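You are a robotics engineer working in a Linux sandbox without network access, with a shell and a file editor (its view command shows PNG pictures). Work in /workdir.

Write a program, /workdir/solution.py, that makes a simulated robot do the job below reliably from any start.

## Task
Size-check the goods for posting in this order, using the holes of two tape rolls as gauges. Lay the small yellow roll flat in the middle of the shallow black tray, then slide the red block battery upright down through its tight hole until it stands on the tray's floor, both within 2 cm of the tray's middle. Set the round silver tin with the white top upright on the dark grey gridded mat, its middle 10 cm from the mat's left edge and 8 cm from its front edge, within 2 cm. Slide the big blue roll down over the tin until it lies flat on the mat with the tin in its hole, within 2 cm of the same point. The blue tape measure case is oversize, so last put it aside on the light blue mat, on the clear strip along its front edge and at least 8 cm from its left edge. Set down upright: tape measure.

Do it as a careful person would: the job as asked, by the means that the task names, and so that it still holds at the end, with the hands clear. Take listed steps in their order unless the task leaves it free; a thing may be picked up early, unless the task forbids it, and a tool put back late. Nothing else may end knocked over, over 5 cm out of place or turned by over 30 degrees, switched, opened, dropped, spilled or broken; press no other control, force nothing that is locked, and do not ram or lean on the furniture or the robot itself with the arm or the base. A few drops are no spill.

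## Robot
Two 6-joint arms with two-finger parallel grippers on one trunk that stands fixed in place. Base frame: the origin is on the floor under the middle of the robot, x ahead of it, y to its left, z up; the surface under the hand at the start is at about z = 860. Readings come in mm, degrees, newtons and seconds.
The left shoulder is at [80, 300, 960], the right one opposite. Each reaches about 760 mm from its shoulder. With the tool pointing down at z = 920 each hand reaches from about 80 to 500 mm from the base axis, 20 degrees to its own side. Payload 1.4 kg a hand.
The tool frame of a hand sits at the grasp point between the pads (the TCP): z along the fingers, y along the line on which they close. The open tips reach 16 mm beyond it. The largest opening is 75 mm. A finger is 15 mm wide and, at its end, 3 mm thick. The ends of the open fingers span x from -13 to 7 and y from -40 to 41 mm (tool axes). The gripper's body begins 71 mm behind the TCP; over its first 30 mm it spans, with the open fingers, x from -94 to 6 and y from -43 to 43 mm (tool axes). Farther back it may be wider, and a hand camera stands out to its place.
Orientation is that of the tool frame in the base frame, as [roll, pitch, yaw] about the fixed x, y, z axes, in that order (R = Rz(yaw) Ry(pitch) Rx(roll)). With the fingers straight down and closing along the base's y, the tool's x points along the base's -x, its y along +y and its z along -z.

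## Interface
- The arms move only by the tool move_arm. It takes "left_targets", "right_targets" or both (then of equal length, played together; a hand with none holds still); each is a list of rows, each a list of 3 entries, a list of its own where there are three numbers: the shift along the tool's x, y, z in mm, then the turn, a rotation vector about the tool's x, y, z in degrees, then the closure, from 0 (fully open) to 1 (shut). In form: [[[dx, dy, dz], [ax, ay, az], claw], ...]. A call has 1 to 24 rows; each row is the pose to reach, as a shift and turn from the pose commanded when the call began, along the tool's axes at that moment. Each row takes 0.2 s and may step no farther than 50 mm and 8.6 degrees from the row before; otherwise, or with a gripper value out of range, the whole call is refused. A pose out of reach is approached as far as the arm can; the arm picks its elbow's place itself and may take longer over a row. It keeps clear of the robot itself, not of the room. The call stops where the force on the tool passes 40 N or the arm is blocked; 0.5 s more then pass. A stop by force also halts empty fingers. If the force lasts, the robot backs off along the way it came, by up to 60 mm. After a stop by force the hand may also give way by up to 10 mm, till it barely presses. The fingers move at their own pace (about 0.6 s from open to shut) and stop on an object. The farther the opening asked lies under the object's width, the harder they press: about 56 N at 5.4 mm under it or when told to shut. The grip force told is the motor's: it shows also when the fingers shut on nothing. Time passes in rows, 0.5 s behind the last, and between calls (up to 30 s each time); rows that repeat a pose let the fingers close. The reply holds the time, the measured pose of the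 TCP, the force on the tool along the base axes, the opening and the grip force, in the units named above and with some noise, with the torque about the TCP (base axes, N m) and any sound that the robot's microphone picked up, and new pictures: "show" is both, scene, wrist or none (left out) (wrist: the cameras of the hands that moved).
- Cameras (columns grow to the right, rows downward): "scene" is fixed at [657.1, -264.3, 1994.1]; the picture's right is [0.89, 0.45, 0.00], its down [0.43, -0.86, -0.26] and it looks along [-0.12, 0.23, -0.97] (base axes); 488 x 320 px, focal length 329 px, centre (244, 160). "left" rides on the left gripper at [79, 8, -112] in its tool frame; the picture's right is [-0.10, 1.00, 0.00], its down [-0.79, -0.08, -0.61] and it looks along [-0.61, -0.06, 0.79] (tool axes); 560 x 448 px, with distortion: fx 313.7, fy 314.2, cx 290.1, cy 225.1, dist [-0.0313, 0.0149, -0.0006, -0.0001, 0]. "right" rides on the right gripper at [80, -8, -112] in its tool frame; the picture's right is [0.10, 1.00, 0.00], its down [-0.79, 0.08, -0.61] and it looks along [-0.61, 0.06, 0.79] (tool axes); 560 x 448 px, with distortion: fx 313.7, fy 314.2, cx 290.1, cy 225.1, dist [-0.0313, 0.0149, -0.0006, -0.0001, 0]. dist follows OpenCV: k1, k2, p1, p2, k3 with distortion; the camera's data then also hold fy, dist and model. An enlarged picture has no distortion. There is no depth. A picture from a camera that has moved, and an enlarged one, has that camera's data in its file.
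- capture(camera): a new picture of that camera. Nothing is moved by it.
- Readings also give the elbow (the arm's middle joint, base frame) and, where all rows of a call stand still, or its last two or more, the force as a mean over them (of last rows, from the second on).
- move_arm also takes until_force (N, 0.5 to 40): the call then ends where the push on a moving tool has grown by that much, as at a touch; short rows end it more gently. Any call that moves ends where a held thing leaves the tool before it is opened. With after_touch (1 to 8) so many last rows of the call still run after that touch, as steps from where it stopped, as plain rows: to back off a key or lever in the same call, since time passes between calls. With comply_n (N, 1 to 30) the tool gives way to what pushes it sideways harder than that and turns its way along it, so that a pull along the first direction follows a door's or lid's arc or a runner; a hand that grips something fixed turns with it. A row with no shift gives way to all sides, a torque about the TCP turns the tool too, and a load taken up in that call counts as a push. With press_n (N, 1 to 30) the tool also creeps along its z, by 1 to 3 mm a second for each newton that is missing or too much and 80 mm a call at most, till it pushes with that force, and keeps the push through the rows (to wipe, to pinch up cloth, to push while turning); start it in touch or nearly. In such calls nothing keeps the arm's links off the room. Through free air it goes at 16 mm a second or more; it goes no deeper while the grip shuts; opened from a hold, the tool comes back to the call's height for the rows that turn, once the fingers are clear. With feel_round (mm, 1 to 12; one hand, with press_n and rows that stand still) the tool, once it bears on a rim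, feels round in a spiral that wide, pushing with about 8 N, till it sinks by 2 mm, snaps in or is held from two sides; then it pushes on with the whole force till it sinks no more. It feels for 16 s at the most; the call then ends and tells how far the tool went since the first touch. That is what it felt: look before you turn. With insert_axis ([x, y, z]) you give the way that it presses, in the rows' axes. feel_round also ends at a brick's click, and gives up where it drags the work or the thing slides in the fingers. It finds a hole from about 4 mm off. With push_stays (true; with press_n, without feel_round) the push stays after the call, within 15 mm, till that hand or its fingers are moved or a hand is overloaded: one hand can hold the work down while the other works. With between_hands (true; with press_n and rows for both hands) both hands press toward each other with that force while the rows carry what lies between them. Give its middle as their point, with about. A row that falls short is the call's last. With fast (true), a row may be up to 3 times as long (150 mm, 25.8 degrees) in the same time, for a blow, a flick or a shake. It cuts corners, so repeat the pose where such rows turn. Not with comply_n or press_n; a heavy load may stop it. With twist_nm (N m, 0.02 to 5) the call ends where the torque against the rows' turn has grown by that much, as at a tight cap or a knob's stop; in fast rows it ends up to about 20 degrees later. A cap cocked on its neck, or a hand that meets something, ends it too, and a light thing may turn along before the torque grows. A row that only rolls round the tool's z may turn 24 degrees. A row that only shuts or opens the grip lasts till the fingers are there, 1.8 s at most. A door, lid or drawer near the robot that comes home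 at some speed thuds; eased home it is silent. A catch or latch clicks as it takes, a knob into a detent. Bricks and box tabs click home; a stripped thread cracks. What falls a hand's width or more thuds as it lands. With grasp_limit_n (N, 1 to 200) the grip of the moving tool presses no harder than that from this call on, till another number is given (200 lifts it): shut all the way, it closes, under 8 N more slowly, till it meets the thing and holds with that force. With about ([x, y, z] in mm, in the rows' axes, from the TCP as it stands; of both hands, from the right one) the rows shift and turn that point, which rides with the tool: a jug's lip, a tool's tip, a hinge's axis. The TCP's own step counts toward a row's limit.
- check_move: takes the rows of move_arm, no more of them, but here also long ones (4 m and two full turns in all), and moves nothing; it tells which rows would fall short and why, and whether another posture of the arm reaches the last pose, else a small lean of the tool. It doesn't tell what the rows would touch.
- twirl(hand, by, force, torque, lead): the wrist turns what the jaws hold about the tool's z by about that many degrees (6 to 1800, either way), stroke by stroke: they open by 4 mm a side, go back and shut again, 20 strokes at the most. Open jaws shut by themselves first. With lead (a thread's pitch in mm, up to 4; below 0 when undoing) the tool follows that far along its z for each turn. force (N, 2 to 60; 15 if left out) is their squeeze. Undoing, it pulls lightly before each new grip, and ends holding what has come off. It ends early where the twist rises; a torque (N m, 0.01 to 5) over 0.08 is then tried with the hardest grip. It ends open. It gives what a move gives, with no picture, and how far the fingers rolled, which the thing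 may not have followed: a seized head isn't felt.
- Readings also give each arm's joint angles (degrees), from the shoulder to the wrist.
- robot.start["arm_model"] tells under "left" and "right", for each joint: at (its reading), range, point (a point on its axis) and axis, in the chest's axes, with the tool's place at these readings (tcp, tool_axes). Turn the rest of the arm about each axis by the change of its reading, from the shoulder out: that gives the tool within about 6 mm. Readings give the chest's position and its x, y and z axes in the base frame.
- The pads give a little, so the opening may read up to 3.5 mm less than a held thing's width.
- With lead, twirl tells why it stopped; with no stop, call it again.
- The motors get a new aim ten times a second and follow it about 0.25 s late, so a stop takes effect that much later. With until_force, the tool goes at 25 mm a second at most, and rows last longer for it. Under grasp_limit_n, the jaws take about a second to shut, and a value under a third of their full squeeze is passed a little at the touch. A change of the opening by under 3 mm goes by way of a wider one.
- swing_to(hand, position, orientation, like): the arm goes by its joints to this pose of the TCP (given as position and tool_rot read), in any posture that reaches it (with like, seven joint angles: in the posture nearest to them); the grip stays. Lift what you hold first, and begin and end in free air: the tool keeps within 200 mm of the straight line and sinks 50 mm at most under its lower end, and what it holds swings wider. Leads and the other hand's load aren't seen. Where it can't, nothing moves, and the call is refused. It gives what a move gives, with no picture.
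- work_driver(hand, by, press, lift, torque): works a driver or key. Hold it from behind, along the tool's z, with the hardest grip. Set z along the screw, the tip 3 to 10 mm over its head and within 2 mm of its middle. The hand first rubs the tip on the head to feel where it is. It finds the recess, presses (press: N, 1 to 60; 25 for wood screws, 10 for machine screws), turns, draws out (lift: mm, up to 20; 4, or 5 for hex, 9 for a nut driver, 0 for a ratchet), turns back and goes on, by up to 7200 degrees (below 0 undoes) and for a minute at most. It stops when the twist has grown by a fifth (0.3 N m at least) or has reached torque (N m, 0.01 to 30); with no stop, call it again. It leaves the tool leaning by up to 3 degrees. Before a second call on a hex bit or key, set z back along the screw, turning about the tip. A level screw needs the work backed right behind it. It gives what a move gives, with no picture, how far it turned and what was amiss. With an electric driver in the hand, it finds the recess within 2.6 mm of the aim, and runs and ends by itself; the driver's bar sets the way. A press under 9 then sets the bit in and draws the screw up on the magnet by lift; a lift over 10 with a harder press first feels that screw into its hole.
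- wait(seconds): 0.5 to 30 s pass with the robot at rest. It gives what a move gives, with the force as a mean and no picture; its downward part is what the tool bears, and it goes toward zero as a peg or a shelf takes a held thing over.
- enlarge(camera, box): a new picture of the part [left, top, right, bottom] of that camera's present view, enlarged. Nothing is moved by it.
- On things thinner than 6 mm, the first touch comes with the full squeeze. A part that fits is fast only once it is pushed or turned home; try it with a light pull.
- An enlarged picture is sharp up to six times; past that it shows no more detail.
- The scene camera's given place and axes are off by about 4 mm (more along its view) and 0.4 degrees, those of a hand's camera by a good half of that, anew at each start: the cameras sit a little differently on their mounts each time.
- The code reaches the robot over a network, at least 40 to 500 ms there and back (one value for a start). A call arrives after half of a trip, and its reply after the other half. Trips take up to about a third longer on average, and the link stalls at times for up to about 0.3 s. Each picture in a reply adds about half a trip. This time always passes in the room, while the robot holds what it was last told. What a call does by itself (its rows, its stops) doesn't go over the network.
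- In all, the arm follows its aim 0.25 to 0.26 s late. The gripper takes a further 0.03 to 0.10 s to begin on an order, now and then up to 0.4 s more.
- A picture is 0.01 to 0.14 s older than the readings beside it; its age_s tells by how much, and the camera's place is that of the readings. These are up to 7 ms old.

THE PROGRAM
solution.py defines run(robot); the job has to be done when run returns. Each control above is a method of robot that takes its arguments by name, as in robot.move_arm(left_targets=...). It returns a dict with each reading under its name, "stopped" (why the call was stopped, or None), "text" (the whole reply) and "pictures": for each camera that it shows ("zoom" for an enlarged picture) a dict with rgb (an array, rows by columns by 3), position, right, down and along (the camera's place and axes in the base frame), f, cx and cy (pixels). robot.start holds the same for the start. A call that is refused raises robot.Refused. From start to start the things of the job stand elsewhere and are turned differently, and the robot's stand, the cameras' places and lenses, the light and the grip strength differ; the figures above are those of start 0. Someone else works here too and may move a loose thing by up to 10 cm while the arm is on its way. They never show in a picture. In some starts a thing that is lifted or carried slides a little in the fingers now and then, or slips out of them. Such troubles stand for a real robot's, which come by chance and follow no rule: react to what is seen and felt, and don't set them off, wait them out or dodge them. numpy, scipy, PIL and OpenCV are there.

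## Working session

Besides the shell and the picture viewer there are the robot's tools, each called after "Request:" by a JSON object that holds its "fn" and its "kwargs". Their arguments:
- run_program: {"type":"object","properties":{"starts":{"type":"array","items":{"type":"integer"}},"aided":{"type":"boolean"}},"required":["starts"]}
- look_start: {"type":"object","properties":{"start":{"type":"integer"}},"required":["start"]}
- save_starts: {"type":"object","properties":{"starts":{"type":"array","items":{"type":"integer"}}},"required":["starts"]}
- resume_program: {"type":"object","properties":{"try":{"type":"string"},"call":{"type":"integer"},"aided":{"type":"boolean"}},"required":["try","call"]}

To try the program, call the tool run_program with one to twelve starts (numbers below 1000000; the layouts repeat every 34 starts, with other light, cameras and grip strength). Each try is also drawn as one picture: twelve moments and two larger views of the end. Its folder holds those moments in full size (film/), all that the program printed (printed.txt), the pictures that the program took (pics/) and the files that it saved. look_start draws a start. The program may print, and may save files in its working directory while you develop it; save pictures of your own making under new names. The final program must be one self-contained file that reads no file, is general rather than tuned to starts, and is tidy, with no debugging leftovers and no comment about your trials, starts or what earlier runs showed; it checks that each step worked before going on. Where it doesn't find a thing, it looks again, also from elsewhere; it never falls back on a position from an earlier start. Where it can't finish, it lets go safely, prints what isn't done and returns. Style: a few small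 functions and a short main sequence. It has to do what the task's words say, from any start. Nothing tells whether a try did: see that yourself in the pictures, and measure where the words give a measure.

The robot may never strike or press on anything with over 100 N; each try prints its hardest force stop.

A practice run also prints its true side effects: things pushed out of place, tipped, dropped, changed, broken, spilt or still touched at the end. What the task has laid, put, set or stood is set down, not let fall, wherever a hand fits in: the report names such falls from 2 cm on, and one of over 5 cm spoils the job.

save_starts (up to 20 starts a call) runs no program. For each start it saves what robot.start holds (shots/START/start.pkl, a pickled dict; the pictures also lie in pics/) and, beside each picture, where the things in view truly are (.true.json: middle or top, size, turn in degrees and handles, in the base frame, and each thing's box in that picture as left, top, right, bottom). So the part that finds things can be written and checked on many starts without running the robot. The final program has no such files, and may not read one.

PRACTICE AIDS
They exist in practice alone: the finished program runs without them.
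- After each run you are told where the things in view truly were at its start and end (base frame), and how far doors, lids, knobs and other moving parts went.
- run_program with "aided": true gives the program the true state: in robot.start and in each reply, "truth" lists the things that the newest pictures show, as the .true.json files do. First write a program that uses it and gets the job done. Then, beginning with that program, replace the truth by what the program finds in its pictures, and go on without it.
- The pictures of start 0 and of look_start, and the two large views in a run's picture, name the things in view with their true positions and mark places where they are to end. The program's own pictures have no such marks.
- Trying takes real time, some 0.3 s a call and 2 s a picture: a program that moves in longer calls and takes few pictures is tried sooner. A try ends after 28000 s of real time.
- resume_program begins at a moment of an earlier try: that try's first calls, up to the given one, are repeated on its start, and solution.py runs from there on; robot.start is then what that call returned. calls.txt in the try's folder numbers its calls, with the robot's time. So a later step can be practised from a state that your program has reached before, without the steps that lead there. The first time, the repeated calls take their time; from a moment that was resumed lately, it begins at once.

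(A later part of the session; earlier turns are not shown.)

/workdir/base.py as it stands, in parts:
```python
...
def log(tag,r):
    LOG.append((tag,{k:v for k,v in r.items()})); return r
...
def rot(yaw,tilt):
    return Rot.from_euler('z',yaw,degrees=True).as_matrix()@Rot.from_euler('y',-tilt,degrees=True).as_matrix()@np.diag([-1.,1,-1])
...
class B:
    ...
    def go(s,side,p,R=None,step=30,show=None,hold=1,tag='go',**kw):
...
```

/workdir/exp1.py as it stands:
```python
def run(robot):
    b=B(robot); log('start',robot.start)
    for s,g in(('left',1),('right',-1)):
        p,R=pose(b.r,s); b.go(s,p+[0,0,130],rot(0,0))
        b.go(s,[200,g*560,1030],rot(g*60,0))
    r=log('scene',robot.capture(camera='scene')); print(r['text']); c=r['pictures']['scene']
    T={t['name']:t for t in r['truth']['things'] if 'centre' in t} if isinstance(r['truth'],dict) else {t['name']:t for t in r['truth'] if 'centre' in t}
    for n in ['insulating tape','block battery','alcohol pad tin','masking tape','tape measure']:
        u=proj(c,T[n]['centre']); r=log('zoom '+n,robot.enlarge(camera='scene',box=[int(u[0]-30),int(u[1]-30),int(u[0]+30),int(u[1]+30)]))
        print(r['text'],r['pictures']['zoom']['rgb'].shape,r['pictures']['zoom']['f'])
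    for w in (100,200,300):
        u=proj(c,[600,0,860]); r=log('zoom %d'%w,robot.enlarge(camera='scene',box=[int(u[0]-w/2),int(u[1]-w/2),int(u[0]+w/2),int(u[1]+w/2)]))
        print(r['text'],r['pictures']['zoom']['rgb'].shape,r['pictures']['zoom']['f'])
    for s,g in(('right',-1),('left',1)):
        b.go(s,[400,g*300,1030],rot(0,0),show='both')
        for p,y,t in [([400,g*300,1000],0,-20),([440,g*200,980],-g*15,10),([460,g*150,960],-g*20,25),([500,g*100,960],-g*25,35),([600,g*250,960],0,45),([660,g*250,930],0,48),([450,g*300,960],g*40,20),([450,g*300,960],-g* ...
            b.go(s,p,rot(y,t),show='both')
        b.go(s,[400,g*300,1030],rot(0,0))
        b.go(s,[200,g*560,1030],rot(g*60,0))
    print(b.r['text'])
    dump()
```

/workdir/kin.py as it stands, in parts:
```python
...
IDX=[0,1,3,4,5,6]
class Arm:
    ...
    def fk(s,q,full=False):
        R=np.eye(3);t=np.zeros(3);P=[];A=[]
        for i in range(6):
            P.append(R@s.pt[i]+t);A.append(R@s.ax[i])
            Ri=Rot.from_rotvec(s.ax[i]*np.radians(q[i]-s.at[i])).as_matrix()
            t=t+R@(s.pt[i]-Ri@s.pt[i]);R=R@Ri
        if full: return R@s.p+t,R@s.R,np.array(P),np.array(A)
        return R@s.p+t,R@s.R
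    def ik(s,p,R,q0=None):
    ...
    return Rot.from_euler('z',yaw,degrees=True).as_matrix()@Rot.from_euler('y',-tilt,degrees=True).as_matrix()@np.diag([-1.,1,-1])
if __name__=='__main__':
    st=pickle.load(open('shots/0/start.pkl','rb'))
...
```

Request:
{"fn": "run_program", "kwargs": {"starts": [0], "aided": true}}

```text
start 0: the program crashed; ended at 12 s after 13 calls; force stops 0; side effects: none; picture: runs/003_start0/film.png
truly, at the start (base frame, mm): insulating tape middle [563.0, -150.0, 869.0], turned -162.0 degrees; antistatic tray top [530.0, -10.0, 863.0], turned -90.0 degrees; block battery middle [458.0, -341.0, 884.0], turned 90.0 degrees; alcohol pad tin middle [548.0, 353.0, 871.0], turned 97.0 degrees; gridded bench mat middle [844.0, 63.0, 861.0], turned -90.0 degrees; masking tape middle [532.0, 167.0, 872.0], turned 135.0 degrees; tape measure middle [546.0, -395.0, 893.0], turned -71.0 degrees; blue mat front top [677.0, -25.0, 864.0], turned -90.0 degrees; fine screwdriver middle [621.0, -376.0, 865.0], turned 92.0 degrees; fine screwdriver middle [638.0, -380.0, 865.0], turned 90.0 degrees; fine screwdriver middle [655.0, -384.0, 865.0], turned 88.0 degrees; antistatic tray middle [530.0, -10.0, 871.0], turned -90.0 degrees; solder reel middle [692.0, -405.0, 873.0], turned -90.0 degrees; green test board middle [735.0, -335.0, 865.0], turned -86.0 degrees; four-port controller board middle [726.0, 76.0, 882.0], turned -90.0 degrees; antistatic brush middle [640.0, 620.0, 868.0], turned 0.0 degrees
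truly, at the end (base frame, mm): insulating tape middle [563.0, -150.0, 869.0], turned -162.0 degrees; antistatic tray top [530.0, -10.0, 863.0], turned -90.0 degrees; block battery middle [458.0, -341.0, 884.0], turned 90.0 degrees; alcohol pad tin middle [548.0, 353.0, 871.0], turned 97.0 degrees; gridded bench mat middle [844.0, 63.0, 861.0], turned -90.0 degrees; masking tape middle [532.0, 167.0, 872.0], turned 135.0 degrees; tape measure middle [546.0, -395.0, 893.0], turned -71.0 degrees; blue mat front top [677.0, -25.0, 864.0], turned -90.0 degrees; cleaning cloth middle [468.0, 768.0, 861.0], its own corners [[382.0, 843.0, 861.0], [393.0, 686.0, 861.0], [550.0, 695.0, 861.0], [539.0, 852.0, 861.0]], 100% lying open
go left [ 394.1  298.5 1016.9] err [ -2.8  -0.3 -10. ] [ 0.1  0.7 -0.2] [-2.5, 0.3, -2.7] 75.0 None 1.6
go left [ 200  560 1030] err [ 18.1 -24.8  -0.2] [ 0.5 -0.9 -5.1] [-2.0, -3.1, -2.3] 75.0 None 4.5
go right [ 397.7 -301.  1015.3] err [-1.7 -0.7 -6. ] [ 0.3 -0.2 -0.1] [-8.4, -0.3, -4.5] 75.1 None 6.2
go right [ 200 -560 1030] err [12.7 16.6 -0.9] [-0.8 -0.2  3.8] [0.5, -0.6, 0.0] 75.1 None 9.2
taken
5.33 times; it has an f, cx and cy of its own (320, 488, 3) 1755.2
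5.33 times; it has an f, cx and cy of its own (320, 488, 3) 1755.2
5.33 times; it has an f, cx and cy of its own (320, 488, 3) 1755.2
5.33 times; it has an f, cx and cy of its own (320, 488, 3) 1755.2
5.33 times; it has an f, cx and cy of its own (320, 488, 3) 1755.2
3.20 times; it has an f, cx and cy of its own (320, 488, 3) 1053.1
1.60 times; it has an f, cx and cy of its own (320, 488, 3) 526.6
Traceback (most recent call last):
  File "solution.py", line 37, in run
    u=proj(c,[600,0,860]); r=log('zoom %d'%w,robot.enlarge(camera='scene',box=[int(u[0]-w/2),int(u[1]-w/2),int(u[0]+w/2),int(u[1]+w/2)]))
                                             ~~~~~~~~~~~~~^^^^^^^^^^^^^^^^^^^^^^^^^^^^^^^^^^^^^^^^^^^^^^^^^^^^^^^^^^^^^^^^^^^^^^^^^^^^^^
Refused: 322 is not a number from 0 to 320
```

```bash
cd /workdir; python3 - <<'E'
s=open('exp1.py').read()
s=s.replace("for w in (100,200,300):","for w in (100,200):")
s=s.replace("""        b.go(s,[200,g*560,1030],rot(g*60,0))
    r=log""","""        b.go(s,[200,g*560,1030],rot(g*60,0))
        for k in range(3):
            b.r=robot.wait(seconds=0.5); print(b.r['clock'],b.r[s+'_position'],b.r[s+'_joint angles'])
    r=log""")
open('exp1.py','w').write(s)
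E
cat base.py exp1.py > solution.py
```

```text
(no output)
```

Request:
{"fn": "run_program", "kwargs": {"starts": [0], "aided": true}}

```text
start 0: the program ran to its end; ended at 70 s after 40 calls; force stops 0; side effects: none; picture: runs/004_start0/film.png
truly, at the start (base frame, mm): insulating tape middle [563.0, -150.0, 869.0], turned -162.0 degrees; antistatic tray top [530.0, -10.0, 863.0], turned -90.0 degrees; block battery middle [458.0, -341.0, 884.0], turned 90.0 degrees; alcohol pad tin middle [548.0, 353.0, 871.0], turned 97.0 degrees; gridded bench mat middle [844.0, 63.0, 861.0], turned -90.0 degrees; masking tape middle [532.0, 167.0, 872.0], turned 135.0 degrees; tape measure middle [546.0, -395.0, 893.0], turned -71.0 degrees; blue mat front top [677.0, -25.0, 864.0], turned -90.0 degrees; fine screwdriver middle [621.0, -376.0, 865.0], turned 92.0 degrees; fine screwdriver middle [638.0, -380.0, 865.0], turned 90.0 degrees; fine screwdriver middle [655.0, -384.0, 865.0], turned 88.0 degrees; antistatic tray middle [530.0, -10.0, 871.0], turned -90.0 degrees; solder reel middle [692.0, -405.0, 873.0], turned -90.0 degrees; green test board middle [735.0, -335.0, 865.0], turned -86.0 degrees; four-port controller board middle [726.0, 76.0, 882.0], turned -90.0 degrees; antistatic brush middle [640.0, 620.0, 868.0], turned 0.0 degrees
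truly, at the end (base frame, mm): insulating tape middle [563.0, -150.0, 869.0], turned -162.0 degrees; antistatic tray top [530.0, -10.0, 863.0], turned -90.0 degrees; block battery middle [458.0, -341.0, 884.0], turned 90.0 degrees; alcohol pad tin middle [548.0, 353.0, 871.0], turned 97.0 degrees; gridded bench mat middle [844.0, 63.0, 861.0], turned -90.0 degrees; masking tape middle [532.0, 167.0, 872.0], turned 135.0 degrees; tape measure middle [546.0, -395.0, 893.0], turned -71.0 degrees; blue mat front top [677.0, -25.0, 864.0], turned -90.0 degrees; cleaning cloth middle [468.0, 768.0, 861.0], its own corners [[382.0, 843.0, 861.0], [393.0, 686.0, 861.0], [550.0, 695.0, 861.0], [539.0, 852.0, 861.0]], 100% lying open
truly, parts that move: disc hub turns from 0 (shut) to 360 (open) degrees: -0 at the start, -0 to -0 on the way, -0 at the end; fan push switch slides from 0 (shut) to 3 (open) mm: -0 at the start, -0 to -0 on the way, -0 at the end; fan rotor turns from 0 (shut) to 360 (open) degrees: 0 at the start, 0 to 0 on the way, 0 at the end; reset lever turns from 0 (shut) to 22 (open) degrees: -0 at the start, -0 to -0 on the way, -0 at the end
.2  5.7 -1. ] [-0.3  0.3  1.3] [-6.5, -0.1, -1.8] 75.1 None 31.3
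go right [ 660 -250  930] err [-0.5 -1.3  0.5] [-0.  -0.1 -0.3] [-8.0, 0.2, -0.7] 75.1 None 33.0
go right [ 450 -300  960] err [ 6.9  0.7 -3.4] [ 0.  -0.5 -0.1] [4.5, 0.3, 0.5] 75.1 None 35.8
go right [ 450 -300  960] err [-4.  -1.   3.9] [-0.1 -0.1 -0.7] [-3.8, 1.7, -1.6] 75.1 None 39.3
go right [ 400 -300 1030] err [  6.5  -1.2 -11.4] [ 1.3 -2.8  5.9] [-4.3, -1.6, -3.1] 75.1 None 41.6
go right [ 200 -560 1030] err [-2.2  5.2 -1.3] [-0.8 -0.4  0.1] [-1.4, 3.3, -1.3] 75.1 None 45.0
go left [ 400  300 1030] err [-65.1  79.4  -0.5] [-0.5 -0.8 17.7] [-4.2, -1.7, -2.7] 75.0 None 47.1
go left [ 400  300 1000] err [-63.2  76.5  27.6] [  2.7 -20.   17.4] [-4.0, 0.0, -2.7] 75.0 None 48.2
go left [440 200 980] err [-0.9  1.2  1.6] [-0.   0.2  0.6] [-9.1, 3.2, -4.0] 75.0 None 50.7
go left [460 150 960] err [ 4.  -0.1 -4.3] [ 0.1  0.4 -0.3] [4.8, -1.1, 1.3] 75.0 None 52.4
go left [500 100 960] err [-3.5  1.   2.7] [ 0.1 -0.3  0.2] [-4.8, 2.0, -2.0] 75.0 None 54.1
go left [600 250 960] err [ 0.3 -4.9  1.3] [ 0.2 -0.2 -1. ] [-10.4, 1.3, -1.6] 75.0 None 56.6
go left [660 250 930] err [-0.6  1.6  0.5] [-0.3  0.1  0.4] [-6.6, -0.2, -0.3] 75.0 None 58.3
go left [450 300 960] err [ 7.2 -0.1 -5.9] [ 0.1 -0.4 -0.4] [4.0, -0.6, 0.1] 75.0 None 61.0
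go left [450 300 960] err [-4.3 -0.7  4.8] [ 0.2 -0.5  0.8] [-0.5, -0.9, -0.2] 75.0 None 64.5
go left [ 400  300 1030] err [  5.4   1.1 -12.2] [-1.5 -3.  -5.9] [-7.8, 0.6, -5.5] 75.0 None 67.0
go left [ 200  560 1030] err [ 17.2 -25.   -0.7] [ 0.4 -0.3 -5.3] [-2.6, -2.9, -2.9] 75.0 None 70.1
clock: 70.1
left_position: [217.2, 535.0, 1029.3]
left_tool_rot: [180.0, 0.5, -125.3]
left_contact_force: [-2.6, -2.9, -2.9]
left_moment: [0.04, -0.06, 0.02]
left_width: 75.0
left_grip_force: 0.0
left_joint angles: [-56.0, 12.6, 0.0, 79.1, 87.7, 90.0, -1.3]
left_elbow: [105.1, 367.6, 1216.2]
left hand out of reach, approached as far as the arm can: row 12 (row 12: joint 4 at its end (1 is at the shoulder); short by 28.0 mm and 6.0 degrees)
right_position: [198.1, -555.3, 1028.9]
right_tool_rot: [-179.9, 1.0, 120.1]
right_contact_force: [0.2, 1.9, -0.5]
right_moment: [-0.02, -0.02, 0.0]
right_width: 75.1
right_grip_force: 0.0
right_joint angles: [-61.3, 14.0, 0.0, 77.5, 87.6, 90.1, -1.4]
right_elbow: [99.6, -372.3, 1214.4]
left joints allow a turn about the tool's z of: [120.0, -120.0]
chest position: [-0.1, 0.1, 960.1]
chest axes: [[1.0, 0.0, 0.0], [0.0, 1.0, 0.0], [0.0, 0.0, 1.0]]
```

```bash
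cd /workdir; ls runs/004_start0 runs/004_start0/pics | head -30; head -32 runs/004_start0/printed.txt; python3 -c "
import pickle,cv2,numpy as np
L=pickle.load(open('runs/004_start0/log.pkl','rb'))
Z=[r['pictures']['zoom']['rgb'][:,:,::-1] for t,r in L if t.startswith('zoom')]
cv2.imwrite('v/a.png',np.vstack([np.hstack(Z[:3]),np.hstack(Z[3:6])]))
print([ (k,v) for k,v in L[7][1]['pictures']['zoom'].items() if k!='rgb'])
W=[r['pictures']['right']['rgb'][:,:,::-1] for t,r in L[1:] if 'right' in r.get('pictures',{})][:9]
print(len(W))
cv2.imwrite('v/b.png',cv2.resize(np.vstack([np.hstack(W[i*3:i*3+3]) for i in range(3)]),None,fx=.85,fy=.85,interpolation=cv2.INTER_AREA))
"
```

```text
runs/004_start0:
calls.txt
film
film.png
log.pkl
pics
printed.txt
solution.py

runs/004_start0/pics:
000_left.json
000_left.png
000_right.json
000_right.png
000_scene.json
000_scene.png
013_scene.json
013_scene.png
014_zoom.json
014_zoom.png
015_zoom.json
015_zoom.png
016_zoom.json
016_zoom.png
017_zoom.json
017_zoom.png
018_zoom.json
018_zoom.png
019_zoom.json
019_zoom.png
go left [ 394.1  298.5 1016.9] err [ -2.1  -0.5 -10.4] [ 0.1  0.7 -0.3] [-2.2, 0.3, -2.3] 75.0 None 1.6
go left [ 200  560 1030] err [ 17.9 -25.4  -0.3] [ 0.5 -0.8 -5.2] [-1.0, -1.2, -0.7] 75.0 None 4.5
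5.7 [217.9, 534.6, 1029.7] [-56.1, 12.5, 0.0, 79.2, 87.5, 89.6, -1.3]
6.9 [217.9, 534.7, 1029.8] [-56.1, 12.5, 0.0, 79.2, 87.5, 89.6, -1.3]
8.1 [217.9, 534.7, 1029.8] [-56.1, 12.5, 0.0, 79.2, 87.5, 89.6, -1.3]
go right [ 397.7 -301.  1015.3] err [-1.4  0.2 -6.4] [ 0.1 -0.2  0.1] [-5.2, -0.8, -4.3] 75.1 None 10.0
go right [ 200 -560 1030] err [11.  17.6 -2.1] [-0.8 -0.1  3.4] [-1.3, 2.5, -1.4] 75.1 None 12.9
14.1 [211.1, -542.4, 1027.9] [-57.7, 13.1, 0.0, 78.8, 87.4, 90.3, -1.1]
15.6 [211.1, -542.4, 1028.0] [-57.7, 13.1, 0.0, 78.8, 87.4, 90.3, -1.1]
16.8 [211.1, -542.4, 1028.0] [-57.7, 13.1, 0.0, 78.8, 87.4, 90.3, -1.1]
taken
5.33 times; it has an f, cx and cy of its own (320, 488, 3) 1755.2
5.33 times; it has an f, cx and cy of its own (320, 488, 3) 1755.2
5.33 times; it has an f, cx and cy of its own (320, 488, 3) 1755.2
5.33 times; it has an f, cx and cy of its own (320, 488, 3) 1755.2
5.33 times; it has an f, cx and cy of its own (320, 488, 3) 1755.2
3.20 times; it has an f, cx and cy of its own (320, 488, 3) 1053.1
1.60 times; it has an f, cx and cy of its own (320, 488, 3) 526.6
go right [ 400 -300 1030] err [-63.1 -80.9  -1.6] [  0.3  -0.9 -18.7] [1.3, -0.7, 1.1] 75.1 None 21.5
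go right [ 400 -300 1000] err [-62.1 -79.1  26.4] [ -2.8 -20.1 -18.2] [-1.5, -0.7, 0.1] 75.1 None 22.6
go right [ 440 -200  980] err [-2.5  1.4  0.6] [ 0.1  0.3 -0.4] [-9.1, -3.6, -4.6] 75.1 None 25.4
go right [ 460 -150  960] err [ 2.8 -1.5 -3.6] [-0.4  0.8  0.4] [4.1, 1.9, 0.8] 75.1 None 27.1
go right [ 500 -100  960] err [-1.9 -0.9  4.8] [ 0.3 -0.8 -0.3] [-5.1, -3.6, -1.5] 75.1 None 28.8
go right [ 600 -250  960] err [-0.2  5.7 -1. ] [-0.3  0.3  1.3] [-6.5, -0.1, -1.8] 75.1 None 31.3
go right [ 660 -250  930] err [-0.5 -1.3  0.5] [-0.  -0.1 -0.3] [-8.0, 0.2, -0.7] 75.1 None 33.0
go right [ 450 -300  960] err [ 6.9  0.7 -3.4] [ 0.  -0.5 -0.1] [4.5, 0.3, 0.5] 75.1 None 35.8
go right [ 450 -300  960] err [-4.  -1.   3.9] [-0.1 -0.1 -0.7] [-3.8, 1.7, -1.6] 75.1 None 39.3
go right [ 400 -300 1030] err [  6.5  -1.2 -11.4] [ 1.3 -2.8  5.9] [-4.3, -1.6, -3.1] 75.1 None 41.6
go right [ 200 -560 1030] err [-2.2  5.2 -1.3] [-0.8 -0.4  0.1] [-1.4, 3.3, -1.3] 75.1 None 45.0
go left [ 400  300 1030] err [-65.1  79.4  -0.5] [-0.5 -0.8 17.7] [-4.2, -1.7, -2.7] 75.0 None 47.1
go left [ 400  300 1000] err [-63.2  76.5  27.6] [  2.7 -20.   17.4] [-4.0, 0.0, -2.7] 75.0 None 48.2
go left [440 200 980] err [-0.9  1.2  1.6] [-0.   0.2  0.6] [-9.1, 3.2, -4.0] 75.0 None 50.7
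[('position', array([ 657.1, -264.3, 1994.1])), ('right', array([0.8939, 0.4482, 0.    ])), ('down', array([ 0.4326, -0.8629, -0.2614])), ('along', array([-0.1172,  0.2337, -0.9652])), ('f', 1755.2), ('cx', 590.7), ('cy', -277.3), ('age_s', 0.083)]
9
```

View /workdir/v/a.png

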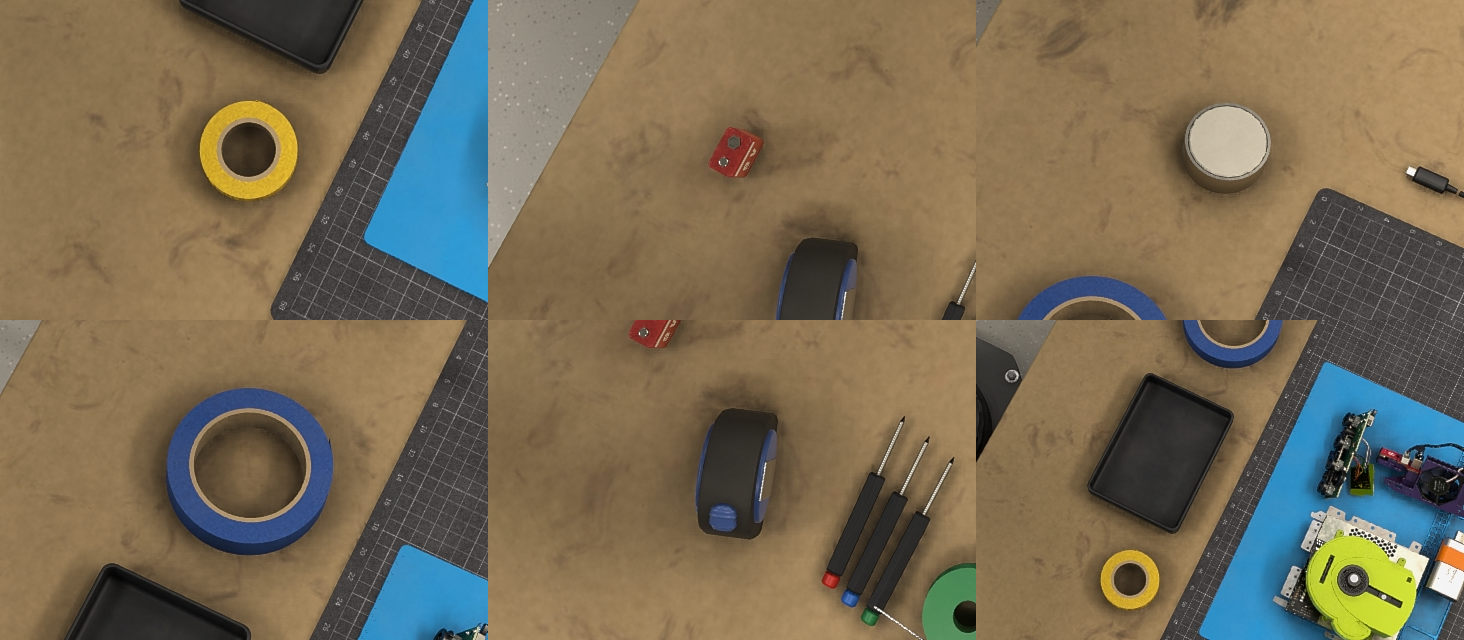

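View /workdir/v/b.png

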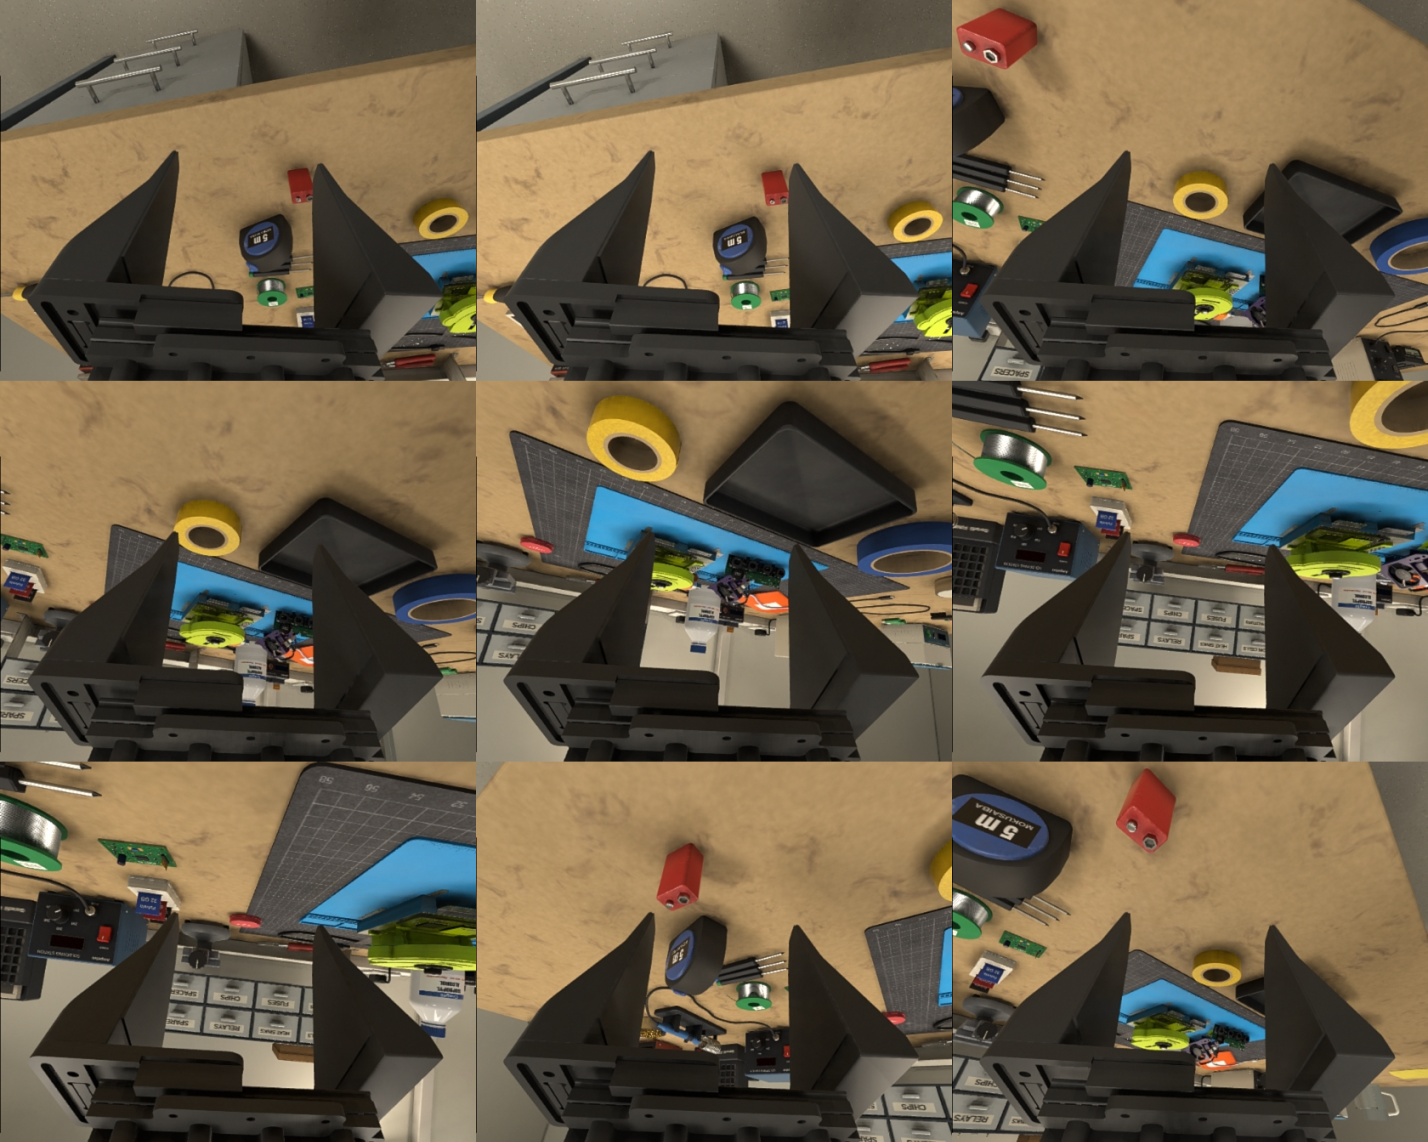

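```bash
cd /workdir; python3 - <<'E'
import pickle,numpy as np
from kin import *
np.set_printoptions(suppress=True,precision=2,linewidth=160)
L=pickle.load(open('runs/004_start0/log.pkl','rb'))
st=L[0][1]
A={s:Arm(st,s) for s in('left','right')}
for t,r in L[8:22]:
    if 'right_position' not in r: continue
    s='right'
    p,R=A[s].fk(np.array(r[s+'_joint angles'])[IDX])
    Rr=Rot.from_euler('xyz',r[s+'_tool_rot'],degrees=True).as_matrix()
    c=r.get('pictures',{}).get(s)
    ex=''
    if c is not None:
        ex=(Rr.T@(c['position']-r[s+'_position']),Rr.T@c['right'],Rr.T@c['along'])
    print(p-r[s+'_position'],np.degrees(Rot.from_matrix(R@Rr.T).as_rotvec()),ex)
print(L[-1][1].keys())
print(L[15][1]['truth'] if 0 else type(L[15][1]['truth']))
E
cat runs/004_start0/calls.txt | head -8 | cut -c1-200
```

```text
[-0.07 -0.21  0.01] [-0.07  0.04 -0.  ] (array([  79.9 ,   -8.1 , -111.79]), array([0.1, 1. , 0. ]), array([-0.61,  0.06,  0.79]))
[-0.36  0.18  0.18] [ 0.    0.01 -0.  ] (array([  79.95,   -7.88, -111.94]), array([0.1, 1. , 0. ]), array([-0.61,  0.06,  0.79]))
[ 0.06 -0.31  0.19] [-0.03 -0.11 -0.02] (array([  79.61,   -8.06, -111.64]), array([0.1, 1. , 0. ]), array([-0.61,  0.06,  0.79]))
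[0.15 0.57 0.36] [ 0.08 -0.08  0.03] (array([  79.69,   -7.72, -111.66]), array([0.1, 1. , 0. ]), array([-0.61,  0.06,  0.79]))
[ 0.16 -0.13 -0.36] [-0.02 -0.01 -0.05] (array([  79.84,   -7.83, -111.7 ]), array([0.1, 1. , 0. ]), array([-0.61,  0.06,  0.79]))
[-0.57  0.5  -0.2 ] [-0.04  0.05  0.06] (array([  79.96,   -7.9 , -112.14]), array([0.1, 1. , 0. ]), array([-0.61,  0.06,  0.79]))
[-0.01  0.4   0.89] [ 0.03 -0.05 -0.05] (array([  79.71,   -7.72, -112.35]), array([0.1, 1. , 0. ]), array([-0.61,  0.06,  0.79]))
[-0.1   0.2   0.12] [0.02 0.06 0.01] (array([  79.29,   -7.94, -112.02]), array([0.1, 1. , 0. ]), array([-0.61,  0.06,  0.79]))
[ 0.06  0.1  -0.05] [-0.06 -0.04 -0.05] (array([  80.08,   -7.55, -111.93]), array([0.1, 1. , 0. ]), array([-0.61,  0.06,  0.79]))
dict_keys(['stopped', 'text', 'clock', 'left_position', 'left_tool_rot', 'left_contact_force', 'left_moment', 'left_width', 'left_grip_force', 'left_joint angles', 'left_elbow', 'left hand out of reach, approached as far as the arm can', 'right_position', 'right_tool_rot', 'right_contact_force', 'right_moment', 'right_width', 'right_grip_force', 'right_joint angles', 'right_elbow', "left joints allow a turn about the tool's z of", 'chest position', 'chest axes', 'truth', 'pictures'])
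<class 'list'>
1 1.6 s move_arm
2 4.5 s move_arm
3 5.7 s wait
4 6.9 s wait
5 8.1 s wait
6 10.0 s move_arm
7 12.9 s move_arm
8 14.1 s wait
```

```bash
cd /workdir; python3 - <<'E'
k=open('kin.py').read().split("if __name__")[0]
open('base.py','w').write(k+'''
import cv2
LOG=[]
def log(tag,r,**kw):
    LOG.append((tag,dict(r,**kw))); return r
def dump(): pickle.dump(LOG,open('log.pkl','wb'))
def pose(r,s): return np.array(r[s+'_position'],float),Rot.from_euler('xyz',r[s+'_tool_rot'],degrees=True).as_matrix()
def proj(c,P):
    d=np.array(P,float)-c['position']
    return np.stack([c['cx']+c['f']*(d@c['right'])/(d@c['along']),c['cy']+c['f']*(d@c['down'])/(d@c['along'])],-1)
class H:
    def __init__(s,robot,side):
        s.robot=robot; s.side=side; s.r=robot.start; s.claw=0; s.arm=Arm(robot.start,side); s.cmd=pose(s.r,side); s.g=1 if side=='left' else -1
    def q(s): return np.array(s.r[s.side+'_joint angles'])[IDX]
    def swing(s,p,R):
        q,e=s.arm.ik(np.array(p,float),R,s.q())
        s.r=s.robot.swing_to(hand=s.side,position=list(map(float,p)),orientation=Rot.from_matrix(R).as_euler('xyz',degrees=True).tolist(),like=np.insert(q,2,0).tolist())
        s.cmd=(np.array(p,float),R); s.rep('swing')
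    def rep(s,tag):
        qc,e=s.arm.ik(*s.cmd,s.q()); p1,R1=pose(s.r,s.side)
        log(tag,s.r,side=s.side,qc=qc,cmd=s.cmd)
        print(tag,s.side,s.cmd[0].round(1),'err',(p1-s.cmd[0]).round(1),'dq',(s.q()-qc).round(1),'ik %.1f'%e,s.r[s.side+'_contact_force'],s.r[s.side+'_width'],s.r['stopped'],s.r['clock'])
    def go(s,p,R=None,step=30,show=None,hold=1,tag='go',**kw):
        p0,R0=s.cmd; R=R0 if R is None else R
        d=R0.T@(np.array(p,float)-p0); a=np.degrees(Rot.from_matrix(R0.T@R).as_rotvec())
        n=int(max(1,np.ceil(np.linalg.norm(d)/step),np.ceil(np.linalg.norm(a)/7)))
        n=min(n,24-hold)
        rows=[[(d*min(k,n)/n).tolist(),(a*min(k,n)/n).tolist(),s.claw] for k in range(1,n+1+hold)]
        if show: kw['show']=show
        s.r=s.robot.move_arm(**{s.side+'_targets':rows},**kw)
        s.cmd=(np.array(p,float),R); s.rep(tag)
        return s.r
def survey(robot):
    c=log('scene',robot.capture(camera='scene'))['pictures']['scene']
    X,Y=np.meshgrid(np.arange(330,800,20),np.arange(-520,460,20))
    U=proj(c,np.stack([X,Y,860+0*X],-1).reshape(-1,3))
    lo=np.maximum(U.min(0),0);hi=np.minimum(U.max(0),[488,320])
    z=1150/c['f']/0.95
    w=np.array([488,320])/z
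    n=np.ceil((hi-lo)/(w-4)).astype(int)
    for x in np.linspace(lo[0],hi[0]-w[0],n[0]):
        for y in np.linspace(lo[1],hi[1]-w[1],n[1]):
            if ((U>[x,y])&(U<[x,y]+w)).all(1).any():
                log('tile',robot.enlarge(camera='scene',box=[float(x),float(y),float(x+w[0]),float(y+w[1])]))
''')
E
cat > exp2.py <<'E'
def run(robot):
    log('start',robot.start)
    np.set_printoptions(suppress=True)
    Hs=[H(robot,s) for s in('left','right')]
    for h in Hs:
        h.go(h.cmd[0]+[0,0,110],rot(0,0))
        h.swing([150,h.g*600,1000],rot(h.g*72,10))
    survey(robot)
    for h in Hs:
        g=h.g
        h.go([330,g*480,1000],rot(g*35,15))
        h.go([400,g*300,1000],rot(0,10),show='wrist')
        for p,y,t in [([400,g*200,970],-g*15,5),([460,g*150,960],-g*20,25),([480,g*10,940],-g*35,30),([500,g*100,960],-g*25,35),([600,g*250,960],0,45),([660,g*200,930],-g*10,48),([450,g*300,970],g*40,20),([450,g*300,970],-g*40,20),([450,g*400,970],g*10,45),([420,g*200,970],-g*20,20)]:
            h.go(p,rot(y,t),show='wrist')
        if g<0:
            p=np.array([480,-40,950.]); h.go(p,rot(32,30))
            for ax in range(3):
                for d in [1]*6+[-1]*12+[1]*6:
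                    p[ax]+=d*1.5; h.go(p,hold=0,tag='fine')
        h.go([400,g*300,1000],rot(0,10))
        h.go([330,g*480,1000],rot(g*35,15))
        h.go([150,h.g*600,1000],rot(h.g*72,10))
    dump()
E
cat base.py exp2.py > solution.py
```

```text
(no output)
```

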